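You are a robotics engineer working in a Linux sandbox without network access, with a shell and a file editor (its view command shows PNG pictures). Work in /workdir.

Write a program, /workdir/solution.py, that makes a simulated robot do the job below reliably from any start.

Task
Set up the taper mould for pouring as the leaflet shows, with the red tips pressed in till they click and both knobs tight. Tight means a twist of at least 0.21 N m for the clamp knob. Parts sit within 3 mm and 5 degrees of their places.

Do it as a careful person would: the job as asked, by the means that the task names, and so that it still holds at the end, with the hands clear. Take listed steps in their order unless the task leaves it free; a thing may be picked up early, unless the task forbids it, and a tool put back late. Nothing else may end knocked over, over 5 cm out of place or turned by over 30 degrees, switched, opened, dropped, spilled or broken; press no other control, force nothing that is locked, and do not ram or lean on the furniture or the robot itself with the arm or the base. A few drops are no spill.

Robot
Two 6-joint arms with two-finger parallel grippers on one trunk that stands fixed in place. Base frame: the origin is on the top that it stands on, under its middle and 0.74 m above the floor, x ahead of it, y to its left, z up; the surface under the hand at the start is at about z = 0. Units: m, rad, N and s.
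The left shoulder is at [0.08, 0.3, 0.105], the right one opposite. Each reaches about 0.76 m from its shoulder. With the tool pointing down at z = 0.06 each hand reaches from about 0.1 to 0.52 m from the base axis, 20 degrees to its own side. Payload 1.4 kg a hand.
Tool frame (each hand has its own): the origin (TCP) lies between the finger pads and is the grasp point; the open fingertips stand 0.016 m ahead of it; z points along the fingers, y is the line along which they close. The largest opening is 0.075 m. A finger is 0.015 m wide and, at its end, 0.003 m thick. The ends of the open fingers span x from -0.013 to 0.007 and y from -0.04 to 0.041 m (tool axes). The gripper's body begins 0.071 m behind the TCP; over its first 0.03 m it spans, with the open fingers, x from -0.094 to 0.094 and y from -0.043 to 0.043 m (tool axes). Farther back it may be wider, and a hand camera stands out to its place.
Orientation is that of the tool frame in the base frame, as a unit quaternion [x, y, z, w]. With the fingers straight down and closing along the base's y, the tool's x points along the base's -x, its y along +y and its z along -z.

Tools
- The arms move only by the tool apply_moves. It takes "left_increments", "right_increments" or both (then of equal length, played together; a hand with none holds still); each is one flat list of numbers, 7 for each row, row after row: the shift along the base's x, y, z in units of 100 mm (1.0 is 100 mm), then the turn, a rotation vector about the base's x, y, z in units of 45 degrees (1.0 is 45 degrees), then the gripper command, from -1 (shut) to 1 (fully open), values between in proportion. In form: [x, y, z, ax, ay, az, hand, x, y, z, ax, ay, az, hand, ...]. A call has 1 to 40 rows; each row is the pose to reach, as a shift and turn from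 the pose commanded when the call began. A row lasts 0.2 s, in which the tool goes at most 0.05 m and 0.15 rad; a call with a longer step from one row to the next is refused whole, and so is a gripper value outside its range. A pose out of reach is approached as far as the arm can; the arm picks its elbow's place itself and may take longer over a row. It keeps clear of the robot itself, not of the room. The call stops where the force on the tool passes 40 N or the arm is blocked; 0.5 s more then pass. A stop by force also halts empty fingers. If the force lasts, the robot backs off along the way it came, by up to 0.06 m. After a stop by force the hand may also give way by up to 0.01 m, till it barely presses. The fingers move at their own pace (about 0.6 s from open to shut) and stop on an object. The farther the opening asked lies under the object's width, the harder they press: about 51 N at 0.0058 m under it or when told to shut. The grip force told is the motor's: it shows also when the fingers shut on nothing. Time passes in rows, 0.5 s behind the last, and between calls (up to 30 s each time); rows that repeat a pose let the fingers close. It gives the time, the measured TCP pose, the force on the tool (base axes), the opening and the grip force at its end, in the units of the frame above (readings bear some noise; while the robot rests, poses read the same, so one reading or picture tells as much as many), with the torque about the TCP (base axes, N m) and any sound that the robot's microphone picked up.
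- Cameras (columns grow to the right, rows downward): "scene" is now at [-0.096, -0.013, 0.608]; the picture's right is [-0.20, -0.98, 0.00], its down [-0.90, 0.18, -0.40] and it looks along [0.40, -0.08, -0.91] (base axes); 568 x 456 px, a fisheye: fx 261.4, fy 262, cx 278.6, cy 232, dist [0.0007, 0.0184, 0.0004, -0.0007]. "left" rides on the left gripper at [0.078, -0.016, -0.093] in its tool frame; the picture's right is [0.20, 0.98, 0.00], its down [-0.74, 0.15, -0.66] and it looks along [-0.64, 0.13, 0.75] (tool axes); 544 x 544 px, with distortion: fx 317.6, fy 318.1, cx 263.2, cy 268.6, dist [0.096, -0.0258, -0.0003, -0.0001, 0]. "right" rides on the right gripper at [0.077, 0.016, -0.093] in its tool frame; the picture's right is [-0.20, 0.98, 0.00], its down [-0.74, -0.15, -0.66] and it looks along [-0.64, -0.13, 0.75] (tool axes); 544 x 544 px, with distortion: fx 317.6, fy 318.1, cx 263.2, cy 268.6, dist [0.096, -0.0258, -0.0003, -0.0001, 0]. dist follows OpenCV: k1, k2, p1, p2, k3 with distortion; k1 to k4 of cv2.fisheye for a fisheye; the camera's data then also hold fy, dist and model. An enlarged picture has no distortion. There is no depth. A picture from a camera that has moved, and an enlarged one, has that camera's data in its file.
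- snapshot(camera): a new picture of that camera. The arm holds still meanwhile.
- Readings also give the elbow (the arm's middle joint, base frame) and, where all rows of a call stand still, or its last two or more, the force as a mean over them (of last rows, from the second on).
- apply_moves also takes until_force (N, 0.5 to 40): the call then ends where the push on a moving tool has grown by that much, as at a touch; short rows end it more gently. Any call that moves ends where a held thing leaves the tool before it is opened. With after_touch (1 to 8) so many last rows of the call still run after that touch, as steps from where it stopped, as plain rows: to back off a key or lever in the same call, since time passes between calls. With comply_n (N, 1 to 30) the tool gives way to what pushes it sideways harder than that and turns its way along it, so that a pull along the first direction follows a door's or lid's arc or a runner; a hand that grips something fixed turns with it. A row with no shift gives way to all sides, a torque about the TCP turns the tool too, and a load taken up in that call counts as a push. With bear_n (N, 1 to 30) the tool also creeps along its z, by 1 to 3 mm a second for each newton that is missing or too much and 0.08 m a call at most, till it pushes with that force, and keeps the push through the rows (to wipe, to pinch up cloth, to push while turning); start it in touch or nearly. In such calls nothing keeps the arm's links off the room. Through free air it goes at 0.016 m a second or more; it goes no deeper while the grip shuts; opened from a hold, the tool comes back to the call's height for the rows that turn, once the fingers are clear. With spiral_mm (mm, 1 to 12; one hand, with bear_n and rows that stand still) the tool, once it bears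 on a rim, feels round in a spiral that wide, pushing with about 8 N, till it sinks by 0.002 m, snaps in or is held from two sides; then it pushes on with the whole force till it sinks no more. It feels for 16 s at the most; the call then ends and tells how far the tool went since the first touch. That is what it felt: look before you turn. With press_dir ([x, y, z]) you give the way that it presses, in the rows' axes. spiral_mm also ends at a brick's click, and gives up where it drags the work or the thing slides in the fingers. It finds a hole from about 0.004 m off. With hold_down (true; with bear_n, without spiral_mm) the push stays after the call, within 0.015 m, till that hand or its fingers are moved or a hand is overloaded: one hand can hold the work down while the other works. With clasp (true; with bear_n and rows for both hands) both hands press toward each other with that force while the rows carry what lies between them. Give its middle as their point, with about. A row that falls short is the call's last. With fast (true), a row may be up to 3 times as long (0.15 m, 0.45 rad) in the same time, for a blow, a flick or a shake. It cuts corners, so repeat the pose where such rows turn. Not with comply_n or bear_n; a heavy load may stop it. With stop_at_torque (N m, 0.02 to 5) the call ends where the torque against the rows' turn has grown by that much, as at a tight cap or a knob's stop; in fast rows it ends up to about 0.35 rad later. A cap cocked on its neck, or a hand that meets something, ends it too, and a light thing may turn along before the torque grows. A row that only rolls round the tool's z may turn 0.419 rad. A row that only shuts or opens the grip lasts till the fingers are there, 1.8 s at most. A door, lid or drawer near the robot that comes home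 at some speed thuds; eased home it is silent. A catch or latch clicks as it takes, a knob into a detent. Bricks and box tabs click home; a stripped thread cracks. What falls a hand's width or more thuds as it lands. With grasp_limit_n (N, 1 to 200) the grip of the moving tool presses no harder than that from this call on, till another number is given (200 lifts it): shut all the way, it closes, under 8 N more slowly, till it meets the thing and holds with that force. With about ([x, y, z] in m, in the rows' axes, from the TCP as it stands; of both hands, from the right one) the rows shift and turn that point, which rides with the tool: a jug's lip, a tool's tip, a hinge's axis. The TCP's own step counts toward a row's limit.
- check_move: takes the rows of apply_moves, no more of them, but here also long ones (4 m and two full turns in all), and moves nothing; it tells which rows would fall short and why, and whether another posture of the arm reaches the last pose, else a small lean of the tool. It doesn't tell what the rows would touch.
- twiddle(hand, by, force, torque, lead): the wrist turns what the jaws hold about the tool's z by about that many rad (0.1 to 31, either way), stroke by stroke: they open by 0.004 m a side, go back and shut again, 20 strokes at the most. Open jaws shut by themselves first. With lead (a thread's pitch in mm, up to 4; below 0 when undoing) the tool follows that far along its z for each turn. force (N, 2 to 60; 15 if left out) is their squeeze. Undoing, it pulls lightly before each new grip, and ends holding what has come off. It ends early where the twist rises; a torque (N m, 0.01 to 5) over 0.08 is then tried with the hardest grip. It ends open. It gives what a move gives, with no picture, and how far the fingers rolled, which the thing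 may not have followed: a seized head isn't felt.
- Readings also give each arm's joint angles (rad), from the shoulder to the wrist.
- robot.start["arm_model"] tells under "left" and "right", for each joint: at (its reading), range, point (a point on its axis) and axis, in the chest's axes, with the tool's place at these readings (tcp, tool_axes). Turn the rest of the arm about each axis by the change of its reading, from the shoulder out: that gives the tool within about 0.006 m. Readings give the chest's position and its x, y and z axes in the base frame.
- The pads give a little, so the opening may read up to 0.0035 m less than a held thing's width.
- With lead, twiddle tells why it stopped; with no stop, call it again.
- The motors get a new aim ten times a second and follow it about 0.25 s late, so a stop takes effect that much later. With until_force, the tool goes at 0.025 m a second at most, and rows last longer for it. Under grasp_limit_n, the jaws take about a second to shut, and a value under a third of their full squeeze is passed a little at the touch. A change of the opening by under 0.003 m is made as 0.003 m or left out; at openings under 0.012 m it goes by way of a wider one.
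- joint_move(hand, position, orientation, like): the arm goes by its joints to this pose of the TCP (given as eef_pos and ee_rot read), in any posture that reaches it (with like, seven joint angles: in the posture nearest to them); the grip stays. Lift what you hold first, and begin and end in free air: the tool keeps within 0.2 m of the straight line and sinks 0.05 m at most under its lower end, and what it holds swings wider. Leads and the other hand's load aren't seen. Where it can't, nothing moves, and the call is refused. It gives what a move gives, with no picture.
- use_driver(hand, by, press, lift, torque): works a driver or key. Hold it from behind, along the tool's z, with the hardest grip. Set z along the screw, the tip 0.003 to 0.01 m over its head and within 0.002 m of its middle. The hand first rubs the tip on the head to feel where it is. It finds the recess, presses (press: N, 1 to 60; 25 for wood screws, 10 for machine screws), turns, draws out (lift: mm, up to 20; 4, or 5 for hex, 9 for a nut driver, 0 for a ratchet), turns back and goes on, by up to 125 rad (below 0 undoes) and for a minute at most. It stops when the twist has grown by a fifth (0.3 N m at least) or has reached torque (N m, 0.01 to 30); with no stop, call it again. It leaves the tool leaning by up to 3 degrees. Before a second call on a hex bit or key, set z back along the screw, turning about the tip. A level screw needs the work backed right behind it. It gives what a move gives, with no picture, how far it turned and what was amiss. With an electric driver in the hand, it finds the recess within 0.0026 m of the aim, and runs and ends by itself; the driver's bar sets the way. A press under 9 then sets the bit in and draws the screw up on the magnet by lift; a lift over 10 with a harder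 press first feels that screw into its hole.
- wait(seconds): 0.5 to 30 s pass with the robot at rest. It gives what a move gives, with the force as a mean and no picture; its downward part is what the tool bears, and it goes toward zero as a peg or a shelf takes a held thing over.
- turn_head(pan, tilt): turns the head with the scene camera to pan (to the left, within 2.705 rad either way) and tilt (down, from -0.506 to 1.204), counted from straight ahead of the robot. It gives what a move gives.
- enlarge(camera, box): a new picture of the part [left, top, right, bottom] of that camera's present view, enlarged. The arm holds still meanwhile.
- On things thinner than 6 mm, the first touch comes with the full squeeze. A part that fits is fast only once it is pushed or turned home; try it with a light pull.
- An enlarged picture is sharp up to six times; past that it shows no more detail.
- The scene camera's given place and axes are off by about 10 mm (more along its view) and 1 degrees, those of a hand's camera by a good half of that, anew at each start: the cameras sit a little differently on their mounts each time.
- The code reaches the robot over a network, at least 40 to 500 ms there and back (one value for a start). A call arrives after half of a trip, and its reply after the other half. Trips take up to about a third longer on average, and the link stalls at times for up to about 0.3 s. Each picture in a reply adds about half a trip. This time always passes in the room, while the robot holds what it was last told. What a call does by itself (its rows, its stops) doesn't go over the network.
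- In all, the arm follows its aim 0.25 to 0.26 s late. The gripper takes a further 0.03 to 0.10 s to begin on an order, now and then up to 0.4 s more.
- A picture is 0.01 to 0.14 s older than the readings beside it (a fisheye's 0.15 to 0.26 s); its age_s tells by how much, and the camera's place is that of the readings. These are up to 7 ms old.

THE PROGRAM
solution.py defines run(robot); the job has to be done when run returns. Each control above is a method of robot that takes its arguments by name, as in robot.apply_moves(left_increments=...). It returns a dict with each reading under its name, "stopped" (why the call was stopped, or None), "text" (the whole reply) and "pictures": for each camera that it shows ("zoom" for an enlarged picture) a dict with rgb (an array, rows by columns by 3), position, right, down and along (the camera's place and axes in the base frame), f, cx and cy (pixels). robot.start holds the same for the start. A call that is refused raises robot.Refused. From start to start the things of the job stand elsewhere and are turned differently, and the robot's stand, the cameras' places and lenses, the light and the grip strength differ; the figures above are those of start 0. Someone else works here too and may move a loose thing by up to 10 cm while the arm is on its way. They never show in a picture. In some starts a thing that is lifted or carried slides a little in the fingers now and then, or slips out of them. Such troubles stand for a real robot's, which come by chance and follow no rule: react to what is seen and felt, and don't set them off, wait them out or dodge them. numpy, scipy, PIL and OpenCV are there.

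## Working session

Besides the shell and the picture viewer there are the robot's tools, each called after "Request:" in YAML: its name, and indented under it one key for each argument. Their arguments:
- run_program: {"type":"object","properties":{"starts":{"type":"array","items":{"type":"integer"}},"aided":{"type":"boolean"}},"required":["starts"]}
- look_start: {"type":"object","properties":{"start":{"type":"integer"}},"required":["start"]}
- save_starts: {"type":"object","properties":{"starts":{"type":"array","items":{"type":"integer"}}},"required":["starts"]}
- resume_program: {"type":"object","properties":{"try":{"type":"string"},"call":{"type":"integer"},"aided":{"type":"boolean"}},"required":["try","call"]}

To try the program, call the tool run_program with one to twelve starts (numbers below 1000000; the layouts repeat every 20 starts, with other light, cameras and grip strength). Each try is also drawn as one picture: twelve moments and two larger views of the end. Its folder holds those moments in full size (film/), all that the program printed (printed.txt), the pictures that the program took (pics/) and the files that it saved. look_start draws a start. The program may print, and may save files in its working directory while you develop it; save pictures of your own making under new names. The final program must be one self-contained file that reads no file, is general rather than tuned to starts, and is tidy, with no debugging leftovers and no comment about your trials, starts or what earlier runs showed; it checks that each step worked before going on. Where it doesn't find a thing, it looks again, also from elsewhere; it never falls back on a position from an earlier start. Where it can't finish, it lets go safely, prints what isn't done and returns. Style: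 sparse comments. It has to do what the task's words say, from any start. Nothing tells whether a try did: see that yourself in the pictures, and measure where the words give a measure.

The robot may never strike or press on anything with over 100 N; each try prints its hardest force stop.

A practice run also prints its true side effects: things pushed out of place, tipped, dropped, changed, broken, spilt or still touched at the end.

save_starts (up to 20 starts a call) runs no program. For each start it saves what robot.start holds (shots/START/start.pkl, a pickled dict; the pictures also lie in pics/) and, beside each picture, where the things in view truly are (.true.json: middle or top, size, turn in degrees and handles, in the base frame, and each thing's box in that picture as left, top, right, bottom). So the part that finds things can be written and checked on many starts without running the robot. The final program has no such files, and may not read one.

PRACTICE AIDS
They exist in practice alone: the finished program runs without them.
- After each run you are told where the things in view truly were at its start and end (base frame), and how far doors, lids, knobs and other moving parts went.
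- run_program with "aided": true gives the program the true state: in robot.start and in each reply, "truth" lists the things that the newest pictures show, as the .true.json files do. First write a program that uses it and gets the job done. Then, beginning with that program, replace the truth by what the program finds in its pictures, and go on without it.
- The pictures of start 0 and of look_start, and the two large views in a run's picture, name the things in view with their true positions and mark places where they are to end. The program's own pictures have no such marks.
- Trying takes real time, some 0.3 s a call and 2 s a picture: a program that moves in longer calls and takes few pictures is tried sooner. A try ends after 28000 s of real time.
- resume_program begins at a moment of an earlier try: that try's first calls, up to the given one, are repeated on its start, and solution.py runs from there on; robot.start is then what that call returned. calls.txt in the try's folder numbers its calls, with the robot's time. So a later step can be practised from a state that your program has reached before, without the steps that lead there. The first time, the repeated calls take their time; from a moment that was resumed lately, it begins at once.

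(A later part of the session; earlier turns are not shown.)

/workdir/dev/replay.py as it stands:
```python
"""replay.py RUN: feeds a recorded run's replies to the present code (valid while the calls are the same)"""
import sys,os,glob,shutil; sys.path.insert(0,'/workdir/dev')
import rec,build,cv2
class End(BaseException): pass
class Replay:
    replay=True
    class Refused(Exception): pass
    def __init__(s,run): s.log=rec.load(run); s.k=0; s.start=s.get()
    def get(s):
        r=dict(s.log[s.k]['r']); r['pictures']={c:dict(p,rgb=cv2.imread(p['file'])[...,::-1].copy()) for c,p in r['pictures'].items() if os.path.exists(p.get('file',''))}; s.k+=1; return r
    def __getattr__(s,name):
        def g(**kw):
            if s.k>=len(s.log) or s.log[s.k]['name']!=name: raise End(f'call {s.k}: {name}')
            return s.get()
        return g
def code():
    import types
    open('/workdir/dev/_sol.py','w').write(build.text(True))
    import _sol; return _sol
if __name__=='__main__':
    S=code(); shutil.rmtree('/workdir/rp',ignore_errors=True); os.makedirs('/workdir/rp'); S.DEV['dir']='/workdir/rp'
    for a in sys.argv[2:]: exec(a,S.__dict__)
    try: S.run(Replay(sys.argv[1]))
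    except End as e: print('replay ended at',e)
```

```bash
cd /workdir && sed -n 1,290p src/7_job*
```

```text
# ---------------------------------------------------------------- choosing grips

LEANS = np.array([-20, -10, 0, 10, 20, 30, 38, 46, 54, 63, 75]) * DEG
BACK, HOVER = 0.035, 0.009
ROOMY, SNUG = 0.016, 0.008
LOBE = KNOB.period
DEAR = 8


def grips(kind):
    """Tool poses in a part's frame, each with what speaks against it."""
    found = []
    for hold, lean in itertools.product(kind.holds, LEANS):
        T = aim(hold, math.pi / 8 if kind is KNOB else 0, lean)
        found.append((shifted(T, -T[:3, :3] @ PAD), lean ** 2 + 8 * kind.weight * abs(hold[0]) + 60 * abs(kind.holds[0][2] - hold[2])))
    return found


def rate_grips(room, arm, body, T, tools, lift, opening, pitch, press=0):
    """For each tool pose in the part's frame, its best turn about the part's axis: the cost, the angle and the postures."""
    best, options, postures = [(math.inf, 0.0, [])] * len(tools), [], []
    for (k, G), turn in itertools.product(enumerate(tools), np.arange(0, 6.28, pitch)):
        tool = T @ flat(0, 0, 0, turn) @ G
        poses = [shifted(tool, lift * UP), tool, backed(tool, BACK)]
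        strokes = [turned(tool, a * LOBE * UP, T[:3, 3]) for a in (-0.6, 0.6, -1.1, 1.1) if body.kind is KNOB and T[2, 3] > 0.1]
        qs = list(itertools.takewhile(lambda q: q is not None, (arm.ik(P, 0.04) for P in poses + strokes[:2])))
        if len(qs) == len(poses + strokes[:2]):
            options.append((k, turn, any(arm.ik(P, 0.04) is None for P in strokes[2:])))
            postures.append(qs)
    if not options:
        return best
    Q = np.array(postures)
    d = room.clearance(arm, Q.reshape(-1, 6), opening, body).reshape(*Q.shape[:2], -1).min(1)
    margin = np.minimum(Q - arm.low, arm.high - Q).min(1)
    margin[:, 2] = np.minimum(margin[:, 2], (Q[..., 2].min(1) - CRANK) / 2.5)
    near, give = (1 - ramp(d, 0, 0.016)) ** 2, arm.leverage(Q[:, 1:2]) * press / STIFFNESS
    cost = 2 * near.max(1) + 0.3 * near.sum(1) + 3000 * np.maximum(-d.min(1), 0)
    cost += 2 * ((1 - ramp(margin, 0.04, 0.5)) ** 2).sum(1) + 0.5 * (Q[:, 1, 4] - math.pi / 2) ** 2 + 0.1 * Q[:, 1, 5] ** 2
    cost += (length(give[:, 0, 3:]) / (10 * DEG)) ** 2.5
    Q = np.concatenate([Q, Q[:, 1:2] - give], 1)
    cost += 6 * room.risk(arm, Q.reshape(-1, 6)).reshape(Q.shape[:2]).max(1)
    for (k, turn, cramped), c, qs in zip(options, np.where(d.min(1) > -2.5 * MM, cost, math.inf), Q):
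        if c + 2 * cramped < best[k][0]:
            best[k] = c + 2 * cramped, turn, qs
    return best


def rate_picks(room, arm, body, tools):
    return rate_grips(room, arm, body, body.world(), tools, body.kind.draw, body.kind.width + ROOMY, body.kind.period or 15 * DEG)


def rate_places(room, arm, body, goal, tools, ledge, press):
    pitch = math.pi if body.kind.long else 10 * DEG
    return rate_grips(room, arm, body, goal, tools, ledge + HOVER + 5 * MM, body.kind.width + SNUG, pitch, press)


def plan(room, body, goal, ledge, press):
    """The cost, the arm and the grip that suit best both where the part is and where it goes."""
    tools, costs = zip(*grips(body.kind))
    for _ in range(12):
        choices = []
        for arm in room.arms:
            picks, places = rate_picks(room, arm, body, tools), rate_places(room, arm, body, goal, tools, ledge, press)
            whims = room.rng.exponential(0.7 * min(body.failures, 3), len(tools))
            choices += [(cost + pick[0] + 1.5 * place[0] + whim, arm, flat(0, 0, 0, pick[1]) @ G, [*pick[2], *place[2]])
                        for G, cost, pick, place, whim in zip(tools, costs, picks, places, whims)]
        cost, arm, G, postures = min(choices, key=lambda choice: choice[0])
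        if cost == math.inf or room.allows(arm, np.array(postures)):
            return cost, arm, G
    return math.inf, arm, G


# ---------------------------------------------------------------- putting a part in

CREEP = doubt(0.8, 0.3, 0.8, 0.3, 0.8, 0.3)
SLIDE = doubt(5, 1, 5, 1, 6, 1)
THREAD, SINK, TIGHT = 6.3 * MM, MM / (2 * math.pi), 0.4


class Way:
    """The straight way of the held part down to a seat on its guide, or on the table."""

    def __init__(self, arm, guide, seat, ledge, press):
        self.arm, self.body, self.guide, self.seat, self.ledge, self.press = arm, arm.held, guide, seat, ledge, press
        yaw, period = yaw_of(inv(self.goal()) @ self.body.world()), self.body.kind.period
        self.seat, self.drift = seat @ flat(0, 0, 0, yaw - wrap(yaw, period) if period else yaw), np.zeros(3)

    def goal(self):
        return self.guide.world() @ self.seat if self.guide else self.seat

    def tool(self, height, x=0.0, y=0.0, yaw=0.0):
        x, y, yaw = (x, y, yaw) - self.drift
        return self.goal() @ flat(x, y, height, yaw) @ inv(self.body.T)

    def miss(self):
        return inv(self.goal()) @ self.body.world()

    def height(self):
        return self.miss()[2, 3]

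    def entered(self):
        depth = self.ledge - self.height()
        return depth > 2.5 * MM and length(at(self.miss(), depth * UP)[:2]) < 4 * MM

    def home(self, slack=2 * MM):
        return self.height() < slack and length(at(self.miss(), self.ledge * UP)[:2]) < 4 * MM

    def report(self, what):  # dev
        m, arm = unstep(self.miss()), self.arm  # dev
        note(what, (m[:3] / MM).round(1), (m[3:] / DEG).round(1), "F", arm.reply[arm.hand + "_ft_force"], "Mz", arm.twist(), "gap %.1f" % (arm.gap / MM), sounds(arm.reply), *true_of(self.body))  # dev

    def hover(self):
        top = self.ledge + HOVER
        lifted = shifted(self.arm.world(), max(top - self.height(), 0) * UP)
        self.arm.line(lifted, self.tool(top + 4 * MM), self.tool(top), pace=0.003, thrust=0)

    def land(self):
        """Comes down lightly on the mouth of the hole, again with a corrected aim if it strays on the way."""
        for again in (True, True, False):
            self.arm.line(self.tool(self.ledge - (2 if self.body.kind is TIP else 4) * MM), pace=0.002, thrust=0)
            self.report("  land")  # dev
            stray = np.r_[self.miss()[:2, 3], yaw_of(self.miss()) * self.body.kind.long]
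            if self.entered() or not again or length(stray * [1, 1, 0.15]) < 0.6 * MM:
                return
            self.drift += 0.8 * np.clip(stray, -0.003, 0.003 * np.array([1, 1, 3]))
            self.hover()

    def lower(self):
        """Goes down, pressing as hard as the part resists, till it is home or stuck."""
        arm, force, stride, stalls = self.arm, 0.0, 8 * MM, 0
        for _ in range(30):
            before = self.height()
            goal = min(max(before - stride, -3 * MM), before - 3 * MM)
            ran = arm.line(self.tool(goal), pace=0.003, thrust=force)
            self.report("  lower %.0f" % force)  # dev
            gained = before - self.height()
            stalls += self.height() < 1.5 * MM and gained < MM
            force = max(force + max(0.7 * (self.height() - goal) / MM, 2.5 if gained < MM else -4), 0)
            stride = np.clip(1.5 * gained, 4 * MM, 0.016)
            if not ran or force > self.press or stalls > (self.body.kind is TUBE) or self.height() < -7 * MM or not arm.holds():
                break
        arm.relax()

    def click(self):
        """Grips harder and presses till the part snaps in. Tells whether that was heard."""
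        arm = self.arm
        arm.grip(30)
        for share in (0.4, 0.62, 0.82, 1.0):
            ran = arm.line(self.tool(0), thrust=share * self.press)
            self.report("  press %.0f" % (share * self.press))  # dev
            clicked = arm.heard("snap", "click")
            if clicked or not ran:
                break
        arm.relax()
        arm.grip(self.body.kind.squeeze)
        return clicked

    def feel(self):
        """Feels round for the hole under a light push."""
        height, turns = self.height() - 2 * MM, np.linspace(0, 6 * math.pi, 34)
        self.arm.line(*[self.tool(height, r * math.cos(a), r * math.sin(a), self.body.kind.long * 5 * r * math.sin(1.6 * a))
                        for a, r in zip(turns, np.linspace(0.5, 2.5, 34) * MM)], self.tool(height), thrust=2.5)
        self.report("felt")  # dev


class Thread:
    """Screws a knob down its post, stroke by stroke, with the hand leaning as it holds it."""

    def __init__(self, room, way):
        self.room, self.way, self.arm, self.G = room, way, way.arm, inv(way.body.T)
        way.body.put(way.seat @ flat(0, 0, min(way.height(), 0)), spread(0.2, 3, 1, 0.3), way.guide)
        way.seat, self.arm.held = shifted(way.seat, -THREAD * UP), None

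    def tool(self, yaw):
        return self.way.goal() @ flat(0, 0, max(self.way.height(), 0), yaw) @ self.G

    def yaw(self):
        return yaw_of(inv(self.way.goal()) @ self.arm.world() @ inv(self.G))

    def leeway(self, side):
        """How far the hand can swing round the post to one side."""
        for yaw in side * np.arange(0, 1.6, 0.05):
            q = self.arm.ik(self.tool(yaw + 0.1 * side), 0.02)
            if q is None or self.room.clearance(self.arm, q[None], KNOB.width + ROOMY, self.way.body).min() < -3 * MM:
                break
        return yaw

    def turn(self, start, end, pace, thrust=0, **options):
        yaws = np.linspace(start, end, 2 + int(abs(end - start) / pace))[1:]
        return self.arm.follow([self.arm.reach(self.tool(yaw)) for yaw in yaws], thrust, **options)

    def tighten(self, end):
        """Goes on in small steps till the twist is there or the stroke ends."""
        yaw = self.yaw()
        while yaw > end - 0.03:
            yaw -= (0.6 + 4 * np.clip(TIGHT - self.arm.twist(), 0, TIGHT)) * DEG
            self.arm.follow([self.arm.reach(self.tool(yaw))] * 2, 0)
            self.way.report("  tighten %.1f %.1f" % (yaw / DEG, self.yaw() / DEG))  # dev
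            if self.arm.twist() >= TIGHT:
                return True
        return False

    def screw(self):
        room, arm, knob = self.room, self.arm, self.way.body
        low, high = self.leeway(-1), self.leeway(1)
        stroke = min(high - low, 2 * LOBE if high - low > 1.7 * LOBE else LOBE)
        end = np.clip(-stroke / 2, low, high - stroke)
        note("strokes", low / DEG, high / DEG, stroke / DEG)  # dev
        for count in range(int(70 / max(stroke, 0.5))):
            pace = 0.135 if self.way.height() > 2.5 * MM else 0.07
            free = self.turn(end + stroke if count else 0, end, pace, 2.5 * (count % 16 < 4), stop_at_torque=0.2)
            self.way.report("stroke %d" % count)  # dev
            tight = not free and self.tighten(end)
            if arm.thrust or not free:
                arm.relax()
            arm.open_to(KNOB.width + 0.012)
            if tight:
                return self.turn(self.yaw(), 0, 0.135)
            knob.T = shifted(knob.T, -SINK * stroke * UP * (self.way.height() > 0))
            knob.loosen(spread(0.03, 2, 0.15, 0.05))
            self.turn(end, end + stroke, 0.135)
            if count % 4 == 0:
                room.check(arm.camera, self.way.guide)
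                room.check(arm.camera, knob, spread(1, 12, 3, 2))
            arm.grip(30)
            if arm.gap < KNOB.width - 5 * MM:
                knob.known = False
                raise Trouble("the knob has come off its post")
        raise Trouble("the knob doesn't get tight")


# ---------------------------------------------------------------- the job

class Job:
    def __init__(self, robot):
        self.robot, self.room = robot, Room(robot)
        self.finder, self.origin, self.part = Finder(self.room), None, None

    def begin(self):
        for arm in self.room.arms:
            arm.follow(np.linspace(arm.posture(), PARK, 19)[1:])
        self.room.turn_head(0.0, 1.1)
        self.finder.search((BASE, BLOCK, RACK) + ORDER)
        state(self.room)  # dev
        for arm in self.room.arms:
            if self.room.base.known and not arm.calibrated:
                self.attempt(self.room.calibrate, arm)

    def busy(self):
        return next((arm for arm in self.room.arms if arm.held), None)

    def pick(self, arm, body, G, draw):
        room, kind = self.room, body.kind
        room.park(room.other(arm))
        if not arm.calibrated:
            room.calibrate(arm)
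        arm.opening = min(kind.width + ROOMY, WIDEST)
        room.travel(arm, arm.reach(backed(body.world() @ G, BACK)))
        view = room.look(arm.camera, [kin.corners() for kin in room.family(body.parent or body)])
        if body.parent and room.check(arm.camera, body.parent, NUDGED, view) is False and not room.check(room.scene, body.parent):
            raise Trouble(f"the {body.parent.kind.name} is not where it was")
        if not room.check(arm.camera, body, spread(4, 2, 2, 1), view):
            body.known = False
            raise Trouble(f"the {kind.name} is not where it was")
        state(room, [body])  # dev
        tool = body.world() @ G
        arm.line(backed(tool, BACK * 0.7), tool, pace=0.006)
        room.check(arm.camera, body)
        if apart(body.world() @ G, arm.world())[0] > 1.5 * MM:
            note("again", unstep(inv(body.world() @ G) @ arm.world())[:3] / MM)  # dev
            tool = body.world() @ G
            arm.line(backed(tool, 0.012), tool, pace=0.004)
            room.check(arm.camera, body)
        note("at grip", unstep(inv(body.world() @ G) @ arm.world())[:3] / MM)  # dev
        arm.grip(kind.squeeze)
        note("shut", arm.gap / MM, arm.reply[arm.hand + "_grip_force"])  # dev
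        if not kind.width - 7 * MM < arm.gap < kind.width + 4 * MM:
            raise Trouble(f"the {kind.name} is not gripped")
        self.origin = body.parent, body.T, inv(G)
        body.attach(arm)
        arm.held = body
        self.centre(arm)
        arm.line(shifted(arm.world(), draw * UP), pace=0.005, thrust=0)
        room.check(arm.camera, body, arm.play(SLIDE))
        note("in hand", unstep(inv(G) @ inv(body.T))[:3] / MM, unstep(inv(G) @ inv(body.T))[3:] / DEG, "gap %.1f" % (arm.gap / MM), *true_of(body))  # dev

    def centre(self, arm):
        """Takes in that the jaws have centred and squared what they hold."""
```

```bash
cd /workdir && sed -n 290,540p src/7_job*; cat dev/hooks.py
```

```text
        """Takes in that the jaws have centred and squared what they hold."""
        body = arm.held

        def residual(T):
            hold = at(inv(T), PAD) * [body.kind.long, 0, 1]
            return np.array([at(T, hold)[1], T[1, 2], T[1, 0] * body.kind.long])

        body.loosen(adjoint(pose(at(inv(body.T), PAD))) @ spread(2.7, 1 + 2 * body.kind.long, 0.7, 1))
        body.constrain(residual, [0.4 * MM, 0.5 * DEG, 0.5 * DEG])

    def sight(self, way):
        """Looks at the held part and its place, with the hand's camera and from above. Tells whether both are seen."""
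        room, arm, body, guide = self.room, way.arm, way.body, way.guide
        if not arm.holds():
            raise Trouble(f"the {body.kind.name} has slipped out")
        spots = [body.corners(), at(way.goal(), np.array([body.kind.low, body.kind.high]) * 1.5)]
        place_seen = part_seen = False
        for camera, wide in ((arm.camera, True), (arm.camera, False), (room.scene, True)):
            view = room.look(camera, np.vstack(spots + [guide.corners()] * wide))
            if wide:
                place_seen |= bool(room.check(camera, room.base, spread(2, 1, 0.1, 0.1), view))
            if guide is not room.base or not wide:
                room.check(camera, guide, None, view)
            part_seen |= bool(room.check(camera, body, arm.play(SLIDE), view))
        return place_seen and part_seen

    def carry(self, arm, guide, seat, ledge, press):
        """Brings the held part over a seat, turned as suits the arm."""
        room, body = self.room, arm.held
        if not arm.holds():
            raise Trouble(f"the {body.kind.name} has slipped out")
        way = Way(arm, guide, seat, ledge, press)
        cost, turn, _ = rate_places(room, arm, body, way.goal(), [inv(body.T)], ledge, press)[0]
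        if cost == math.inf:
            return None
        way.seat = way.seat @ flat(0, 0, 0, turn)
        room.travel(arm, arm.reach(way.tool(ledge + HOVER + 5 * MM)))
        return way

    def insert(self, way):
        """Gets the held part as far in as it will go. Tells whether it clicked."""
        clicked = False
        for _ in range(4):
            if not way.entered():
                way.hover()
            if not self.sight(way) and not way.entered():
                raise Trouble(f"the {way.body.kind.name} or its place is not seen")
            way.report("hover")  # dev
            if not way.entered():
                way.land()
            if way.body.kind is TIP:
                clicked = way.click()
            else:
                way.lower()
                if way.height() > 2.5 * MM and way.arm.holds():
                    way.feel()
                    way.lower()
            way.body.loosen(way.arm.play(CREEP))
            self.sight(way)
            way.report("down")  # dev
            if clicked or way.home():
                return clicked
        if not way.entered():
            way.hover()
            self.put_down(way.arm)
            raise Trouble(f"the {way.body.kind.name} doesn't go in")
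        return False

    def release(self, way):
        arm, body = way.arm, way.body
        body.attach(way.guide)
        arm.held = None
        arm.open_to(body.kind.width + SNUG)
        arm.back_off(BACK)

    def place(self, arm, guide, seat):
        room, body, kind = self.room, arm.held, arm.held.kind
        way = Way(arm, guide, seat, kind.ledge, kind.press)
        if not way.entered():
            way = self.carry(arm, guide, seat, kind.ledge, kind.press)
        if way is None:
            self.put_down(arm)
            raise Trouble(f"the {kind.name} can't be put in as it is held")
        clicked = self.insert(way)
        if kind is KNOB:
            Thread(room, way).screw()
        self.release(way)
        body.loosen(spread(1, 1, 2))
        seen = any(room.check(camera, body, spread(2, 2, 6)) for camera in (arm.camera, room.scene))
        way.report("released")  # dev
        if not (clicked or way.home(3.5 * MM if kind is KNOB else 2.5 * MM)):
            raise Trouble(f"the {kind.name} is not right down")
        note("SEATED", kind.name, "" if seen else "UNSEEN")  # dev
        body.put(way.seat @ flat(0, 0, 0, yaw_of(way.miss()) * (kind is KNOB)), spread(kind.play, 0.1, 0.3, 0.1), guide)
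        body.seated = True

    def put_down(self, arm, spots=None):
        """Sets the held part back where it came from, or on the bare table; if need be, askew as it sits in the fingers."""
        body = arm.held
        places = [(None, T) for T in spots or self.room.free_spots(body)[:30] if body.kind is not PIN]
        for held, (holder, T) in itertools.product((body.T, self.origin[2]), places if spots else [self.origin[:2]] + places):
            body.T = held
            way = self.carry(arm, holder, T, body.kind.draw - 8 * MM if holder else 0, 4)
            if way:
                way.hover()
                way.lower()
                self.release(way)
                body.put(way.seat, spread(1.5, 1.5, 0.1, 0.1), holder)
                return
        raise Trouble(f"there is no place for the {body.kind.name}")

    def prospect(self, body, goals):
        """What it would cost to bring a part to a goal with the mould at its full height."""
        room, shadow = self.room, self.room.parts[SHADOW][0]
        if ORDER.index(body.kind) > ORDER.index(TUBE):
            shadow.put(room.base.T, spread(0, 0))
        cost = min(plan(room, body, goal, body.kind.ledge, body.kind.press)[0] for goal in goals)
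        shadow.known = False
        return cost

    def relay(self, body, goals, limit=math.inf):
        """Moves a part to a spot from which a hand can bring it to a goal at less than that cost. Tells whether it did."""
        room, was, options, spots = self.room, (body.T, body.parent), [], self.room.free_spots(body)
        for spot in [spots[k] for k in room.rng.permutation(len(spots))[:80] if body.kind is not PIN]:
            body.T, body.parent = spot, None
            onward = self.prospect(body, goals)
            body.T, body.parent = was
            if onward < limit:
                cost, arm, G = plan(room, body, spot, 0, 0)
                options += [(cost + onward, arm, G, spot)] * int(cost < math.inf)
            if len(options) == 8:
                break
        if options:
            cost, arm, G, spot = min(options, key=lambda option: option[0])
            note("==== RELAY", body.kind.name, arm.hand, cost, spot[:2, 3], yaw_of(spot) / DEG)  # dev
            self.pick(arm, body, G, body.kind.draw)
            self.put_down(arm, [spot])
        return bool(options)

    def make_room(self):
        """Moves aside what the growing mould would put out of reach."""
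        room = self.room
        for body in room.parts[TROUGH] + room.parts[KNOB] + room.parts[BRIDGE]:
            under = room.base.world() @ pose(TROUGH.seats[0] * (body.kind is BRIDGE))
            goals = [under @ pose(seat) for seat in body.kind.seats]
            if body.known and self.prospect(body, goals) > 20 and room.base.kind.shape.distance(at(inv(room.base.T), body.corners())).min() < 0.08:
                self.relay(body, goals)

    def pairs(self, kind):
        """Waiting parts and free seats, those on the left first; a part that is half in keeps its seat."""
        room = self.room
        guide, parts = room.parts[kind.guide][0], room.parts[kind]
        waiting = sorted((b for b in parts if b.found() and not b.seated), key=lambda b: (b.parent is not guide, b.failures, -b.middle()[1]))
        seats = sorted(map(pose, kind.seats), key=lambda seat: -(guide.world() @ seat)[1, 3])
        users = [[b for b in parts if b.found() and b.parent is guide and length(b.T[:2, 3] - seat[:2, 3]) < 0.015] for seat in seats]
        return [(body, seat) for body in waiting for seat, user in zip(seats, users)
                if body in user or not user and body.parent is not guide]

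    def fit(self, kind):
        """Brings one part of a kind into place."""
        room = self.room
        self.finder.search([BASE, kind] + [holder for holder in HOLDERS if HOLDERS[holder][0] is kind])
        guide, pairs = room.parts[kind.guide][0], self.pairs(kind)
        if not pairs or not guide.found():
            raise Trouble(f"no {kind.name if guide.found() else guide.kind.name} is found")
        arm = self.busy()
        if arm:
            return self.place(arm, guide, next(seat for body, seat in pairs if body is arm.held))
        choices, limit = [], DEAR if kind is TIP else 1e3
        for body, seat in pairs:
            if not choices or best[0] > (limit if body is pairs[0][0] else 1e3):
                choices.append((*plan(room, body, guide.world() @ seat, kind.ledge, kind.press), body, seat))
                best = min(choices, key=lambda choice: choice[0])
        cost, arm, G, body, seat = best
        note("==== PLAN", kind.name, arm.hand, "cost %.1f lean %.0f" % (cost, 180 - tilt_of(G) / DEG), seat[0, 3])  # dev
        self.part, waiting = body, body.parent is not guide
        if cost > limit and waiting and self.relay(body, [guide.world() @ seat], cost - 3):
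            return
        if cost == math.inf:
            raise Trouble(f"the {kind.name} is out of reach")
        self.pick(arm, body, G, kind.draw * waiting)
        self.place(arm, guide, seat)

    def withdraw(self):
        """Takes both arms out of the way; only a part that is held stays in the hand."""
        for arm in self.room.arms:
            if arm.held and not arm.holds():
                note("LOST", arm.held.kind.name, arm.held.middle(), [(t["centre"], t["tilt"]) for t in DEV["rec"].truth if t["name"] == NAMES[arm.held.kind.name]])  # dev
                arm.held.put(self.origin[1], spread(3, 3, 0.3, 0.5), self.origin[0])
                arm.held.known, arm.held = False, None
            if not arm.held and arm.opening == 0:
                arm.relax()
                arm.open_to(arm.gap + 0.012)
                arm.back_off(BACK)
        for arm in sorted(self.room.arms, key=lambda arm: arm.world()[2, 3]):
            self.room.park(arm)

    def attempt(self, action, *args):
        """Does a step; where it fails, clears the view and takes stock."""
        try:
            action(*args)
        except (Trouble, self.robot.Refused) as trouble:
            print("Looking again:", trouble)
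            note("!!!! TROUBLE", trouble)  # dev
            if self.part:
                self.part.failures += 1
            self.withdraw()
            self.finder.review()
            halt(trouble)  # dev

    def assemble(self):
        for kind in ORDER:
            parts = self.room.parts[kind]
            if kind is BRACE and not parts[0].seated:
                self.attempt(self.make_room)
            for _ in range(2 * kind.count + 6):
                if not all(body.seated for body in parts):
                    checkpoint(self, kind)  # dev
                    self.attempt(self.fit, kind)
            if not all(body.seated for body in parts):
                raise Trouble(f"a {kind.name} could not be fitted")

    def finish(self):
        if self.busy() and self.busy().holds():
            self.put_down(self.busy())
        self.withdraw()
        self.room.check(self.room.scene, self.room.base)  # dev
        state(self.room)  # dev

    def report(self):
        left = [(sum(not body.seated for body in self.room.parts[kind]), kind.name) for kind in ORDER]
        left = ", ".join(f"{count} x {name}" for count, name in left if count)
        print(f"Not done: {left} still to be fitted." if left else "The mould is set up.")


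def run(robot):
    robot = Rec(robot)  # dev
    if resume(robot):  # dev
        return  # dev
    job = Job(robot)
    if "main" in OPT:  # dev
        return globals()[OPT["main"]](job)  # dev
    for stage in (job.begin, job.assemble, job.finish):
        try:
            stage()
        except (Trouble, robot.Refused) as trouble:
            print("Stopped:", trouble)
            note("!!!! STOPPED", trouble)  # dev
    job.report()


# ================================================================ dev hooks
import os, pickle, time, sys
np.set_printoptions(precision=2, suppress=True, linewidth=200)
OPT = {}
DEV = dict(rec=None, log=None, k=0, dir='.')


def note(*a):
    if DEV['log'] is None:
        DEV['log'] = open(DEV['dir'] + '/notes.txt', 'w')
    r = DEV['rec']
    print(f'[{r.n} {r.t:.0f}s]' if r else '', *a, file=DEV['log'], flush=True)


def trace(view, body, M, x, edges, shown, share, surprise, A, z):
    DEV['k'] += 1
    arm = view.camera.parent
    with open(DEV['dir'] + '/fits.pkl', 'ab') as f:
        pickle.dump(dict(k=DEV['k'], n=DEV['rec'].n, cam=view.camera.name, kind=body.kind.name, slot=int(body.slots[0]), M=M, x=x, A=A, z=z, lens=view.camera.lens, share=share, shown=shown, world=body.world(), camT=view.camera.T,
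                         q=arm and arm.q, way=arm and arm.way, sent=arm and arm.sent, held=bool(arm and arm.held), truth=DEV['rec'].truth), f)
    note(f'  see#{DEV["k"]} {view.camera.name} {body.kind.name} n={len(edges)} shown={shown:.2f} share={share:.2f} chi={surprise:.0f}',
         (x[:3] / MM).round(1), (x[3:6] / DEG).round(1))
    if share > 0.4:
        uv, normal, J, scale = view.project(M, x, edges)
        d, s = view.nearest_edges(uv, normal, edges['cue'], max(3, round(np.median(scale) * 1.2 * MM)))
        with open(DEV['dir'] + '/res.pkl', 'ab') as f:
            pickle.dump((DEV['k'], view.camera.name, body.kind.name, edges, (d / scale / MM).astype('f4'), s.astype('f4'), scale.astype('f4')), f)
    if OPT.get('draw', True):
        im = view.rgb[..., ::-1].copy()
        for X, c in ((np.zeros(7), (255, 0, 255)), (x, (0, 255, 0))):
            for p in view.project(M, X, edges)[0]:
                if np.abs(p).max() < 2000:
                    cv2.circle(im, tuple(np.rint(p * 8).astype(int).tolist()), 7, c, -1, cv2.LINE_AA, 3)
        cv2.imwrite(f'{DEV["dir"]}/see{DEV["k"]:04d}.jpg', im, [cv2.IMWRITE_JPEG_QUALITY, 80])


NAMES = dict(base='mould base', tip='mould tip', brace='tube brace', tube='mould tube', trough='pouring trough',
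             knob='clamp knob', bridge='wick bridge', pin='wick pin')


def state(room, only=None):
    truth = DEV['rec'].truth
    for b in room.bodies():
        if only is not None and b not in only:
            continue
        m = b.middle()
        c = [t for t in truth if t['name'] == NAMES.get(b.kind.name)]
        t = min(c, key=lambda t: length(t['centre'] - m)) if c else None
        sd = np.sqrt(np.diag(b.against(None) @ room.belief.P @ b.against(None).T))
        note('   ', b.kind.name, (m / MM).round(1), 'yaw %.1f tilt %.1f' % (yaw_of(b.world()) / DEG, tilt_of(b.world()) / DEG), 'sd', (sd[:3] / MM).round(1),
             *(('true', (np.array(t['centre']) / MM).round(), t['yaw'], t['tilt']) if t and length(t['centre'] - m) < 0.05 else ()))


class Rec:
    def __init__(s, robot):
        s.r, s.Refused, s.start, s.n, s.t, s.truth = robot, robot.Refused, robot.start, 0, 0.0, []
        s.f = None if type(robot).__name__ == 'Replay' else open('log.pkl', 'wb')
        DEV['rec'] = s
        s.put('start', {}, robot.start)

    def put(s, name, kw, r):
        s.t = r.get('time', s.t)
        t = r.get('truth')
        if t:
            s.truth = t['things'] if isinstance(t, dict) else t
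        if s.f:
            d = dict(r, pictures={c: dict(p, rgb=None) for c, p in r.get('pictures', {}).items()})
            pickle.dump(dict(n=s.n, name=name, kw=kw, r=d, tag=''), s.f)
            s.f.flush()

    def __getattr__(s, name):
        if name.startswith('__'):
        f = getattr(s.r, name)

        def g(**kw):
            r = f(**kw)
            s.n += 1
            if s.n > OPT.get('cap', 2500):
                raise SystemError('call cap')
            s.put(name, kw, r)
            return r
        return g


def sounds(r):
    return [l for l in r['text'].splitlines() if not l.startswith(('left', 'right', 'time', 'chest', 'head'))] or ''


def true_of(body):
    m = body.middle()
    c = [t for t in DEV['rec'].truth if t['name'] == NAMES.get(body.kind.name) and length(t['centre'] - m) < 0.02]
    return ('true', c[0]['centre'], c[0]['foot_top_z'], c[0]['tilt']) if c else ()


def _ids():
    g = globals()
    return {k: v for k, v in g.items() if isinstance(v, Kind) or k in ('Job', 'Room', 'Finder', 'Belief', 'Arm', 'Camera', 'Body', 'Shape', 'Frame', 'View', 'Survey', 'Way', 'Thread', 'Linkage')}


def checkpoint(job, kind, extra=None):
    job.extra = extra
    ids = {id(v): k for k, v in _ids().items()}
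    ids[id(job.robot)] = 'robot'

    class P(pickle.Pickler):
        def persistent_id(s, o):
            return ids.get(id(o))
    for a in job.room.arms:
        a.reply = dict(a.reply, pictures={})
    with open(f'{DEV["dir"]}/cp{DEV["rec"].n:04d}.pkl', 'wb') as f:
        P(f).dump(job)
    if OPT.get('until') == kind.name:
        raise Trouble('until ' + kind.name)


def halt(trouble):
    DEV['troubles'] = DEV.get('troubles', 0) + 1
    if DEV['troubles'] >= OPT.get('troubles', 99):
        raise Trouble('too many troubles')


def load_checkpoint(path, robot):
    ids = dict(_ids(), robot=robot)

    class U(pickle.Unpickler):
        def persistent_load(s, k):
            return ids[k]
    return U(open(path, 'rb')).load()


def resume(robot):
    if 'cp' not in OPT:
        return False
    job = load_checkpoint(OPT['cp'], robot)
    robot.n = int(OPT['cp'][-8:-4])
    try:
        (OPT.get('then') or Job.assemble)(job)
    except Trouble as trouble:
        print("Not done:", trouble)
    return True
```

```bash
cd /workdir && ls runs/032_start20 | grep -v see | head -40; cat dev/t_p.py; cat dev/fake.py; grep -n "barred\|PLAN\|TROUBLE\|RELAY" runs/032_start20/notes.txt | head -60
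```

```text
calls.txt
cp0063.pkl
cp0095.pkl
cp0149.pkl
cp0178.pkl
cp0208.pkl
cp0233.pkl
cp0260.pkl
cp0282.pkl
cp0304.pkl
cp0325.pkl
film
film.png
fits.pkl
log.pkl
notes.txt
pics
printed.txt
res.pkl
solution.py
"""t_p.py [layouts]: the planner alone on the frozen layouts"""
from replay import *
S=code(); globals().update({k:v for k,v in S.__dict__.items() if not k.startswith('__')}); DEV['dir']='/workdir/rp'
import time,types
LAY=pickle.load(open('/workdir/dev/layouts.pkl','rb'))
def prepared(k):
    job=Job(types.SimpleNamespace(start=pickle.load(open(f'/workdir/shots/{k}/start.pkl','rb')),Refused=KeyError,check_move=lambda **k:dict(text=""))); room=job.room
    room.park=lambda *a:0; room.walls.solids=LAY[k]['walls']
    for kind,g in room.parts.items():
        for b,(T,known) in zip(g,LAY[k]['parts'][kind.name]):
            if known: b.put(T,spread(1,1),b.parent)
    for a in room.arms: a.q=PARK.copy(); a.causes=a.causes_at(a.q); a.calibrated=True
    return job
if __name__=='__main__':
  for k in [int(a) for a in sys.argv[1:]] or range(20):
    job=prepared(k); room=job.room; out=[]; t=time.time()
    def put_down(arm,spots): job.b.put(spots[0],spread(1,1)); out.append(f'RELAY[{job.b.kind.name} {arm.hand[0]} {spots[0][:2,3]}]')
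    def pick(arm,body,G,draw): job.b,job.G=body,G
    def place(arm,guide,seat):
        b=job.b; out.append(f'{arm.hand[0]}{180-tilt_of(job.G)/DEG:.0f}'+(f'@{at(job.G,PAD)[0]/MM:.0f}' if b.kind.long else '')+(f'({job.c:.0f})' if job.c>6 else ''))
        b.put(seat,spread(1,1),guide); b.seated=True
    def note(*a):
        if a[0]=='==== PLAN': job.c=float(a[3].split()[1]); out.extend([f'<{job.c:.0f}>']*(job.c>DEAR and a[1]=='tip'))
    job.put_down,job.pick,job.place,S.note=put_down,pick,place,note; job.finder.search=lambda k:0
    for kind in ORDER:
        if kind is BRACE: job.make_room()
        out.append(kind.name[:3].upper())
        for _ in range(12):
            if not all(b.seated for b in room.parts[kind]):
                try: job.fit(kind)
                except Trouble as e: out.append('**X**'); break
    print(k,*out,'%.0fs'%(time.time()-t),flush=True)
"""fake.py LAYOUT [slip call numbers]: kinematic stand-in, vision always says yes"""
from t_p import *
import traceback
class Fake:
    class Refused(Exception): pass
    def __init__(s,job):
        s.job=job; s.T={a.hand:a.ideal.fk(a.q) for a in job.room.arms}; s.gap={h:.05 for h in s.T}; s.t=0; s.n=0; s.strokes=0; s.slips=[]
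        s.start=s.reply()
    def reply(s,stopped=None):
        r=dict(time=s.t,stopped=stopped,text='',pictures={})
        for h,T in s.T.items():
            q=Linkage(h).ik(T,-.05); assert q is not None,(h,T)
            r.update({h+'_eef_pos':T[:3,3],h+'_ee_rot':Rotation.from_matrix(T[:3,:3]).as_quat(),h+'_joint angles':np.insert(q,2,0),h+'_finger_gap':s.gap[h],h+'_ft_force':[0,0,0],h+'_moment':[0,0,.5*(s.strokes%9==0)],h+'_grip_force':0})
        return r
    def apply_moves(s,**kw):
        s.n+=1
        for h in s.T:
            if h+'_increments' in kw:
                rows=np.reshape(kw[h+'_increments'],(-1,7)); x=rows[-1]; s.t+=.2*len(rows)+.5
                s.T[h]=pose(s.T[h][:3,3]+x[:3]/10,rot(x[3:6]*math.pi/4)@s.T[h][:3,:3])
                if x[6]>-1: s.gap[h]=(x[6]+1)/2*.075
                elif 'grasp_limit_n' in kw:
                    p=at(s.T[h],PAD); b=min((b for b in s.job.room.bodies() if b.kind in ORDER and not b.seated),key=lambda b:b.kind.shape.distance(at(inv(b.world()),[p]))[0]); s.gap[h]=b.kind.width
                elif s.n in s.slips: s.gap[h]=0
        if 'stop_at_torque' in kw:
            s.strokes+=1
            if s.strokes%9==0: return s.reply('torque')
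        return s.reply()
    def check_move(s,**kw): return dict(text="")
    def enlarge(s,camera,box):
        assert box[2]>box[0]
        return dict(pictures=dict(zoom=dict(rgb=np.zeros((64,64,3),'u1'),f=100,cx=32,cy=32)))
job=prepared(int(sys.argv[1])); f=Fake(job); f.slips=[int(a) for a in sys.argv[2:]]; r=Rec.__new__(Rec); r.__dict__.update(r=f,Refused=f.Refused,n=0,t=0,truth=[],f=None); DEV['rec']=r
job.robot=job.room.robot=r; del job.room.park
for a in job.room.arms: a.robot=r; a.sent=f.T[a.hand]; a.read(f.start); a.calibrated=True; a.lag*=0
S.STIFFNESS*=1e3; S.THREAD=1*MM
Room.see=lambda *a,**k: True
S.checkpoint=lambda *a:0
t=time.time(); job.assemble(); job.finish(); job.report(); print(r.n,'calls',f.t,'s','cpu',time.time()-t)
81:[63 100s] ==== PLAN tip left cost 7.1 lean 20 -0.08
114:[97 163s] barred right [1.46 0.92 0.82 1.13 1.79 0.64] [0.41]
115:[98 163s] barred right [1.45 0.88 0.89 1.05 1.71 0.38] [0.59]
116:[100 163s] barred right [ 1.37  0.74  1.21  0.78  1.23 -0.65] [0.59]
117:[113 163s] ==== PLAN tip right cost 9.4 lean 38 0.0
118:[117 163s] barred right [-0.44 -0.53  2.54  1.13  1.57  0.61] [0.57]
119:[118 163s] barred right [-0.51 -0.57  2.56  1.15  1.57  0.8 ] [0.72]
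120:[119 163s] barred right [ 0.08 -0.55  2.55  1.14  1.57 -0.71] [0.66]
121:[120 163s] barred right [ 0.14 -0.59  2.57  1.17  1.57 -0.91] [0.78]
122:[121 163s] barred right [-0.56 -0.61  2.57  1.18  1.57  1.01] [0.81]
123:[122 163s] barred right [ 0.3  -0.43  2.53  1.17  1.69 -0.74] [0.67]
124:[123 163s] barred right [-0.28 -0.71  2.59  1.13  1.69  0.76] [0.77]
125:[124 163s] barred right [ 0.19 -0.64  2.58  1.2   1.57 -1.12] [0.84]
126:[125 163s] barred right [-0.08 -0.71  2.59  1.23  1.4  -1.38] [0.87]
127:[126 163s] barred right [-0.61 -0.67  2.59  1.21  1.57  1.23] [0.83]
128:[127 163s] barred right [-0.31 -0.71  2.59  1.21  1.74  1.25] [0.87]
129:[128 163s] barred right [-0.1  -0.71  2.59  1.15  1.43 -0.88] [0.83]
130:[129 163s] barred right [1.41 1.12 0.49 1.01 1.62 0.09] [0.68]
131:[130 163s] barred right [ 1.38  1.13  0.46  1.03  1.48 -0.16] [0.72]
132:[131 163s] barred right [1.41 0.87 1.02 0.6  1.63 0.08] [0.68]
133:[132 163s] barred right [ 1.38  0.87  1.01  0.61  1.45 -0.15] [0.72]
134:[135 163s] ==== RELAY tip left 5.002552454130484 [ 0.16 -0.  ] 0.0
147:[149 219s] ==== PLAN tip right cost 4.0 lean 20 -0.04
180:[178 269s] ==== PLAN tip right cost 3.8 lean 10 0.0
213:[208 314s] ==== PLAN tip right cost 3.6 lean 10 0.04
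241:[233 350s] ==== PLAN tip right cost 4.0 lean 10 0.08
268:[260 389s] ==== PLAN brace left cost inf lean 20 0.0
270:[273 406s] !!!! TROUBLE the brace is out of reach
279:[282 406s] ==== PLAN brace left cost inf lean 20 0.0
280:[295 406s] !!!! TROUBLE the brace is out of reach
289:[304 406s] ==== PLAN brace left cost inf lean 20 0.0
290:[316 406s] !!!! TROUBLE the brace is out of reach
299:[325 406s] ==== PLAN brace left cost inf lean 20 0.0
300:[334 406s] !!!! TROUBLE the brace is out of reach
```

```bash
cd /workdir && tail -40 runs/032_start30/notes.txt | cut -c1-260; cat dev/calls.py
```

```text
[508 634s]     trough [370.6 448.6  14. ] yaw 87.2 tilt 0.1 sd [1.8 1.  0.1] true [381. 444.  14.] -93.0 0
[510 637s]   see#229 left trough n=175 shown=0.57 share=0.97 chi=1 [ 0.3 -0.1  0.1] [-0. -0.  0.]
[510 637s] at grip [1.38 0.3  0.1 ]
[511 639s] shut 52.0 42.2
[513 640s]   see#230 left trough n=171 shown=0.56 share=0.98 chi=2 [ 0.2 -0.4  0.1] [-0.   0.   0.6]
[513 640s] in hand [ 1.61 -0.16  2.32] [0.05 0.03 0.49] gap 52.0 true [0.379, 0.443, 0.02] [0.004, 0.035] 1
[513 640s] travel left tries 1 cost 35 rows 30 hit 0.0
[515 649s] STOPPED left ['the left upper arm leant on something, up to 27 N', 'stops so far: 1', 'stopped in row 4 (left hand): the arm was blocked; the commanded pose is now the measured one']
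[515 649s] !!!! TROUBLE the arm was stopped
[515 649s] travel left tries 0 cost 24 rows 17 hit 0.0
[517 655s] !!!! STOPPED the arm was held up
[517 655s] travel left tries 0 cost 30 rows 22 hit 0.0
[520 665s]   lower 0 [-3.2 -1.4 10.5] [-0.6  1.4  0.2] F [0.8, 1.6, 1.4] Mz 0.01 gap 51.7 ['stops so far: 1'] true [0.38, 0.432, 0.016] [-0.001, 0.032] 1
[521 666s]   lower 3 [-2.7 -0.9  7.4] [-0.1  1.2  0.3] F [0.3, 2.0, 4.6] Mz 0.1 gap 51.7 ['stops so far: 1'] true [0.38, 0.432, 0.014] [0.0, 0.028] 0
[524 670s] travel left tries 0 cost 26 rows 21 hit 0.0
[526 675s]   see#231 scene base n=583 shown=1.00 share=0.62 chi=10 [-0.1  0.1  0.1] [-0.1 -0.1  0. ]
[526 675s]     base [248.1 261.7  69.1] yaw -83.3 tilt 0.0 sd [1.1 0.4 0.1] true [256. 258.  68.] -84.0 0
[526 675s]     tube rack [266.2 581.    4.9] yaw 90.7 tilt 0.1 sd [1.3 1.7 0.1]
[526 675s]     pin block [195.3 -67.1  26. ] yaw 94.6 tilt 0.0 sd [0.7 2.2 0.1]
[526 675s]     brace rest [369.7  63.7   6. ] yaw 90.0 tilt 0.0 sd [0. 0. 0.]
[526 675s]     tip [257.4 182.3  20. ] yaw -9.8 tilt 0.0 sd [0.6 1.3 0.3] true [260. 218.  20.] -31.0 0
[526 675s]     tip [252.7 222.   20.1] yaw -150.1 tilt 0.0 sd [1.  0.8 0.3] true [260. 218.  20.] -31.0 0
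[526 675s]     tip [248.1 261.7  20.1] yaw -140.1 tilt 0.0 sd [0.9 0.7 0.3] true [260. 218.  20.] -31.0 0
[526 675s]     tip [238.7 341.2  20.1] yaw -130.3 tilt 0.0 sd [0.7 0.9 0.3] true [248. 337.  20.] 154.0 0
[526 675s]     tip [243.4 301.4  20.1] yaw -120.0 tilt 0.0 sd [0.9 0.6 0.3] true [248. 337.  20.] 154.0 0
[526 675s]     brace [248.  261.5  74. ] yaw 96.6 tilt 0.2 sd [1.1 0.4 0.1] true [256. 258.  75.] -84.0 1
[526 675s]     tube [257.2 182.   71.2] yaw -29.4 tilt 0.2 sd [0.4 1.4 0.3] true [264. 178.  72.] 150.0 0
[526 675s]     tube [252.6 221.7  71.3] yaw -59.4 tilt 0.2 sd [0.8 1.  0.3] true [261. 218.  72.] 119.0 2
[526 675s]     tube [248.  261.5  71.3] yaw -49.4 tilt 0.2 sd [0.8 1.  0.3] true [256. 258.  73.] 132.0 2
[526 675s]     tube [243.5 301.2  71.4] yaw -49.3 tilt 0.2 sd [0.9 0.8 0.3] true [252. 298.  72.] 130.0 0
[526 675s]     tube [238.9 340.9  71.4] yaw 60.8 tilt 0.2 sd [0.9 0.8 0.3] true [248. 338.  72.] -120.0 0
[526 675s]     trough [370.6 448.6  14. ] yaw 87.2 tilt 0.1 sd [1.5 1.5 0.1] true [380. 432.  14.] -94.0 0
[526 675s]     knob [160.  120.   12.5] yaw -170.0 tilt 0.0 sd [1.5 1.5 0.1]
[526 675s]     knob [114.1 -91.9  12.5] yaw 10.0 tilt 0.0 sd [2.3 0.3 0.1]
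[526 675s]     bridge [-35.  352.5   6. ] yaw 94.9 tilt 0.0 sd [0.6 0.5 0.1] true [-26. 352.   6.] 94.0 0
[526 675s]     pin [ 202.5 -156.8   85. ] yaw 94.6 tilt 0.0 sd [0.7 2.8 0.2] true [ 204. -159.   85.] -86.0 1
[526 675s]     pin [ 198.9 -112.    85. ] yaw 94.6 tilt 0.0 sd [0.7 2.5 0.2] true [ 201. -114.   85.] -86.0 1
[526 675s]     pin [195.4 -67.1  85. ] yaw 94.6 tilt 0.0 sd [0.7 2.3 0.1] true [198. -70.  85.] -86.0 1
[526 675s]     pin [191.8 -22.2  85. ] yaw 94.6 tilt 0.0 sd [0.7 2.  0.2] true [195. -25.  85.] -86.0 1
[526 675s]     pin [188.2  22.6  85. ] yaw 94.6 tilt 0.0 sd [0.7 1.8 0.2] true [192.  20.  85.] -86.0 1
import sys; sys.path.insert(0,'/workdir/dev')
import pickle,numpy as np
np.set_printoptions(precision=1,suppress=True,linewidth=200)
f=open(f'/workdir/runs/{sys.argv[1]}/log.pkl','rb'); a,b=int(sys.argv[2]),int(sys.argv[3]); base=None
while True:
    try: e=pickle.load(f)
    except EOFError: break
    if a<=e['n']<=b and e['name']=='apply_moves':
        r,kw=e['r'],e['kw']; h='left' if 'left_increments' in kw else 'right'; rows=np.reshape(kw[h+'_increments'],(-1,7))
        print(e['n'],'%.1f'%r['time'],h[0],len(rows),'d',rows[-1,:3]*100,rows[-1,3:6]*45,'g %.2f'%rows[-1,6],{k:v for k,v in kw.items() if 'incr' not in k} or '','pos',np.array(r[h+'_eef_pos'])*1000,'F',r[h+'_ft_force'],'M',r[h+'_moment'],'gap %.1f'%(r[h+'_finger_gap']*1000),r[h+'_grip_force'],r['stopped'] or '')
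```

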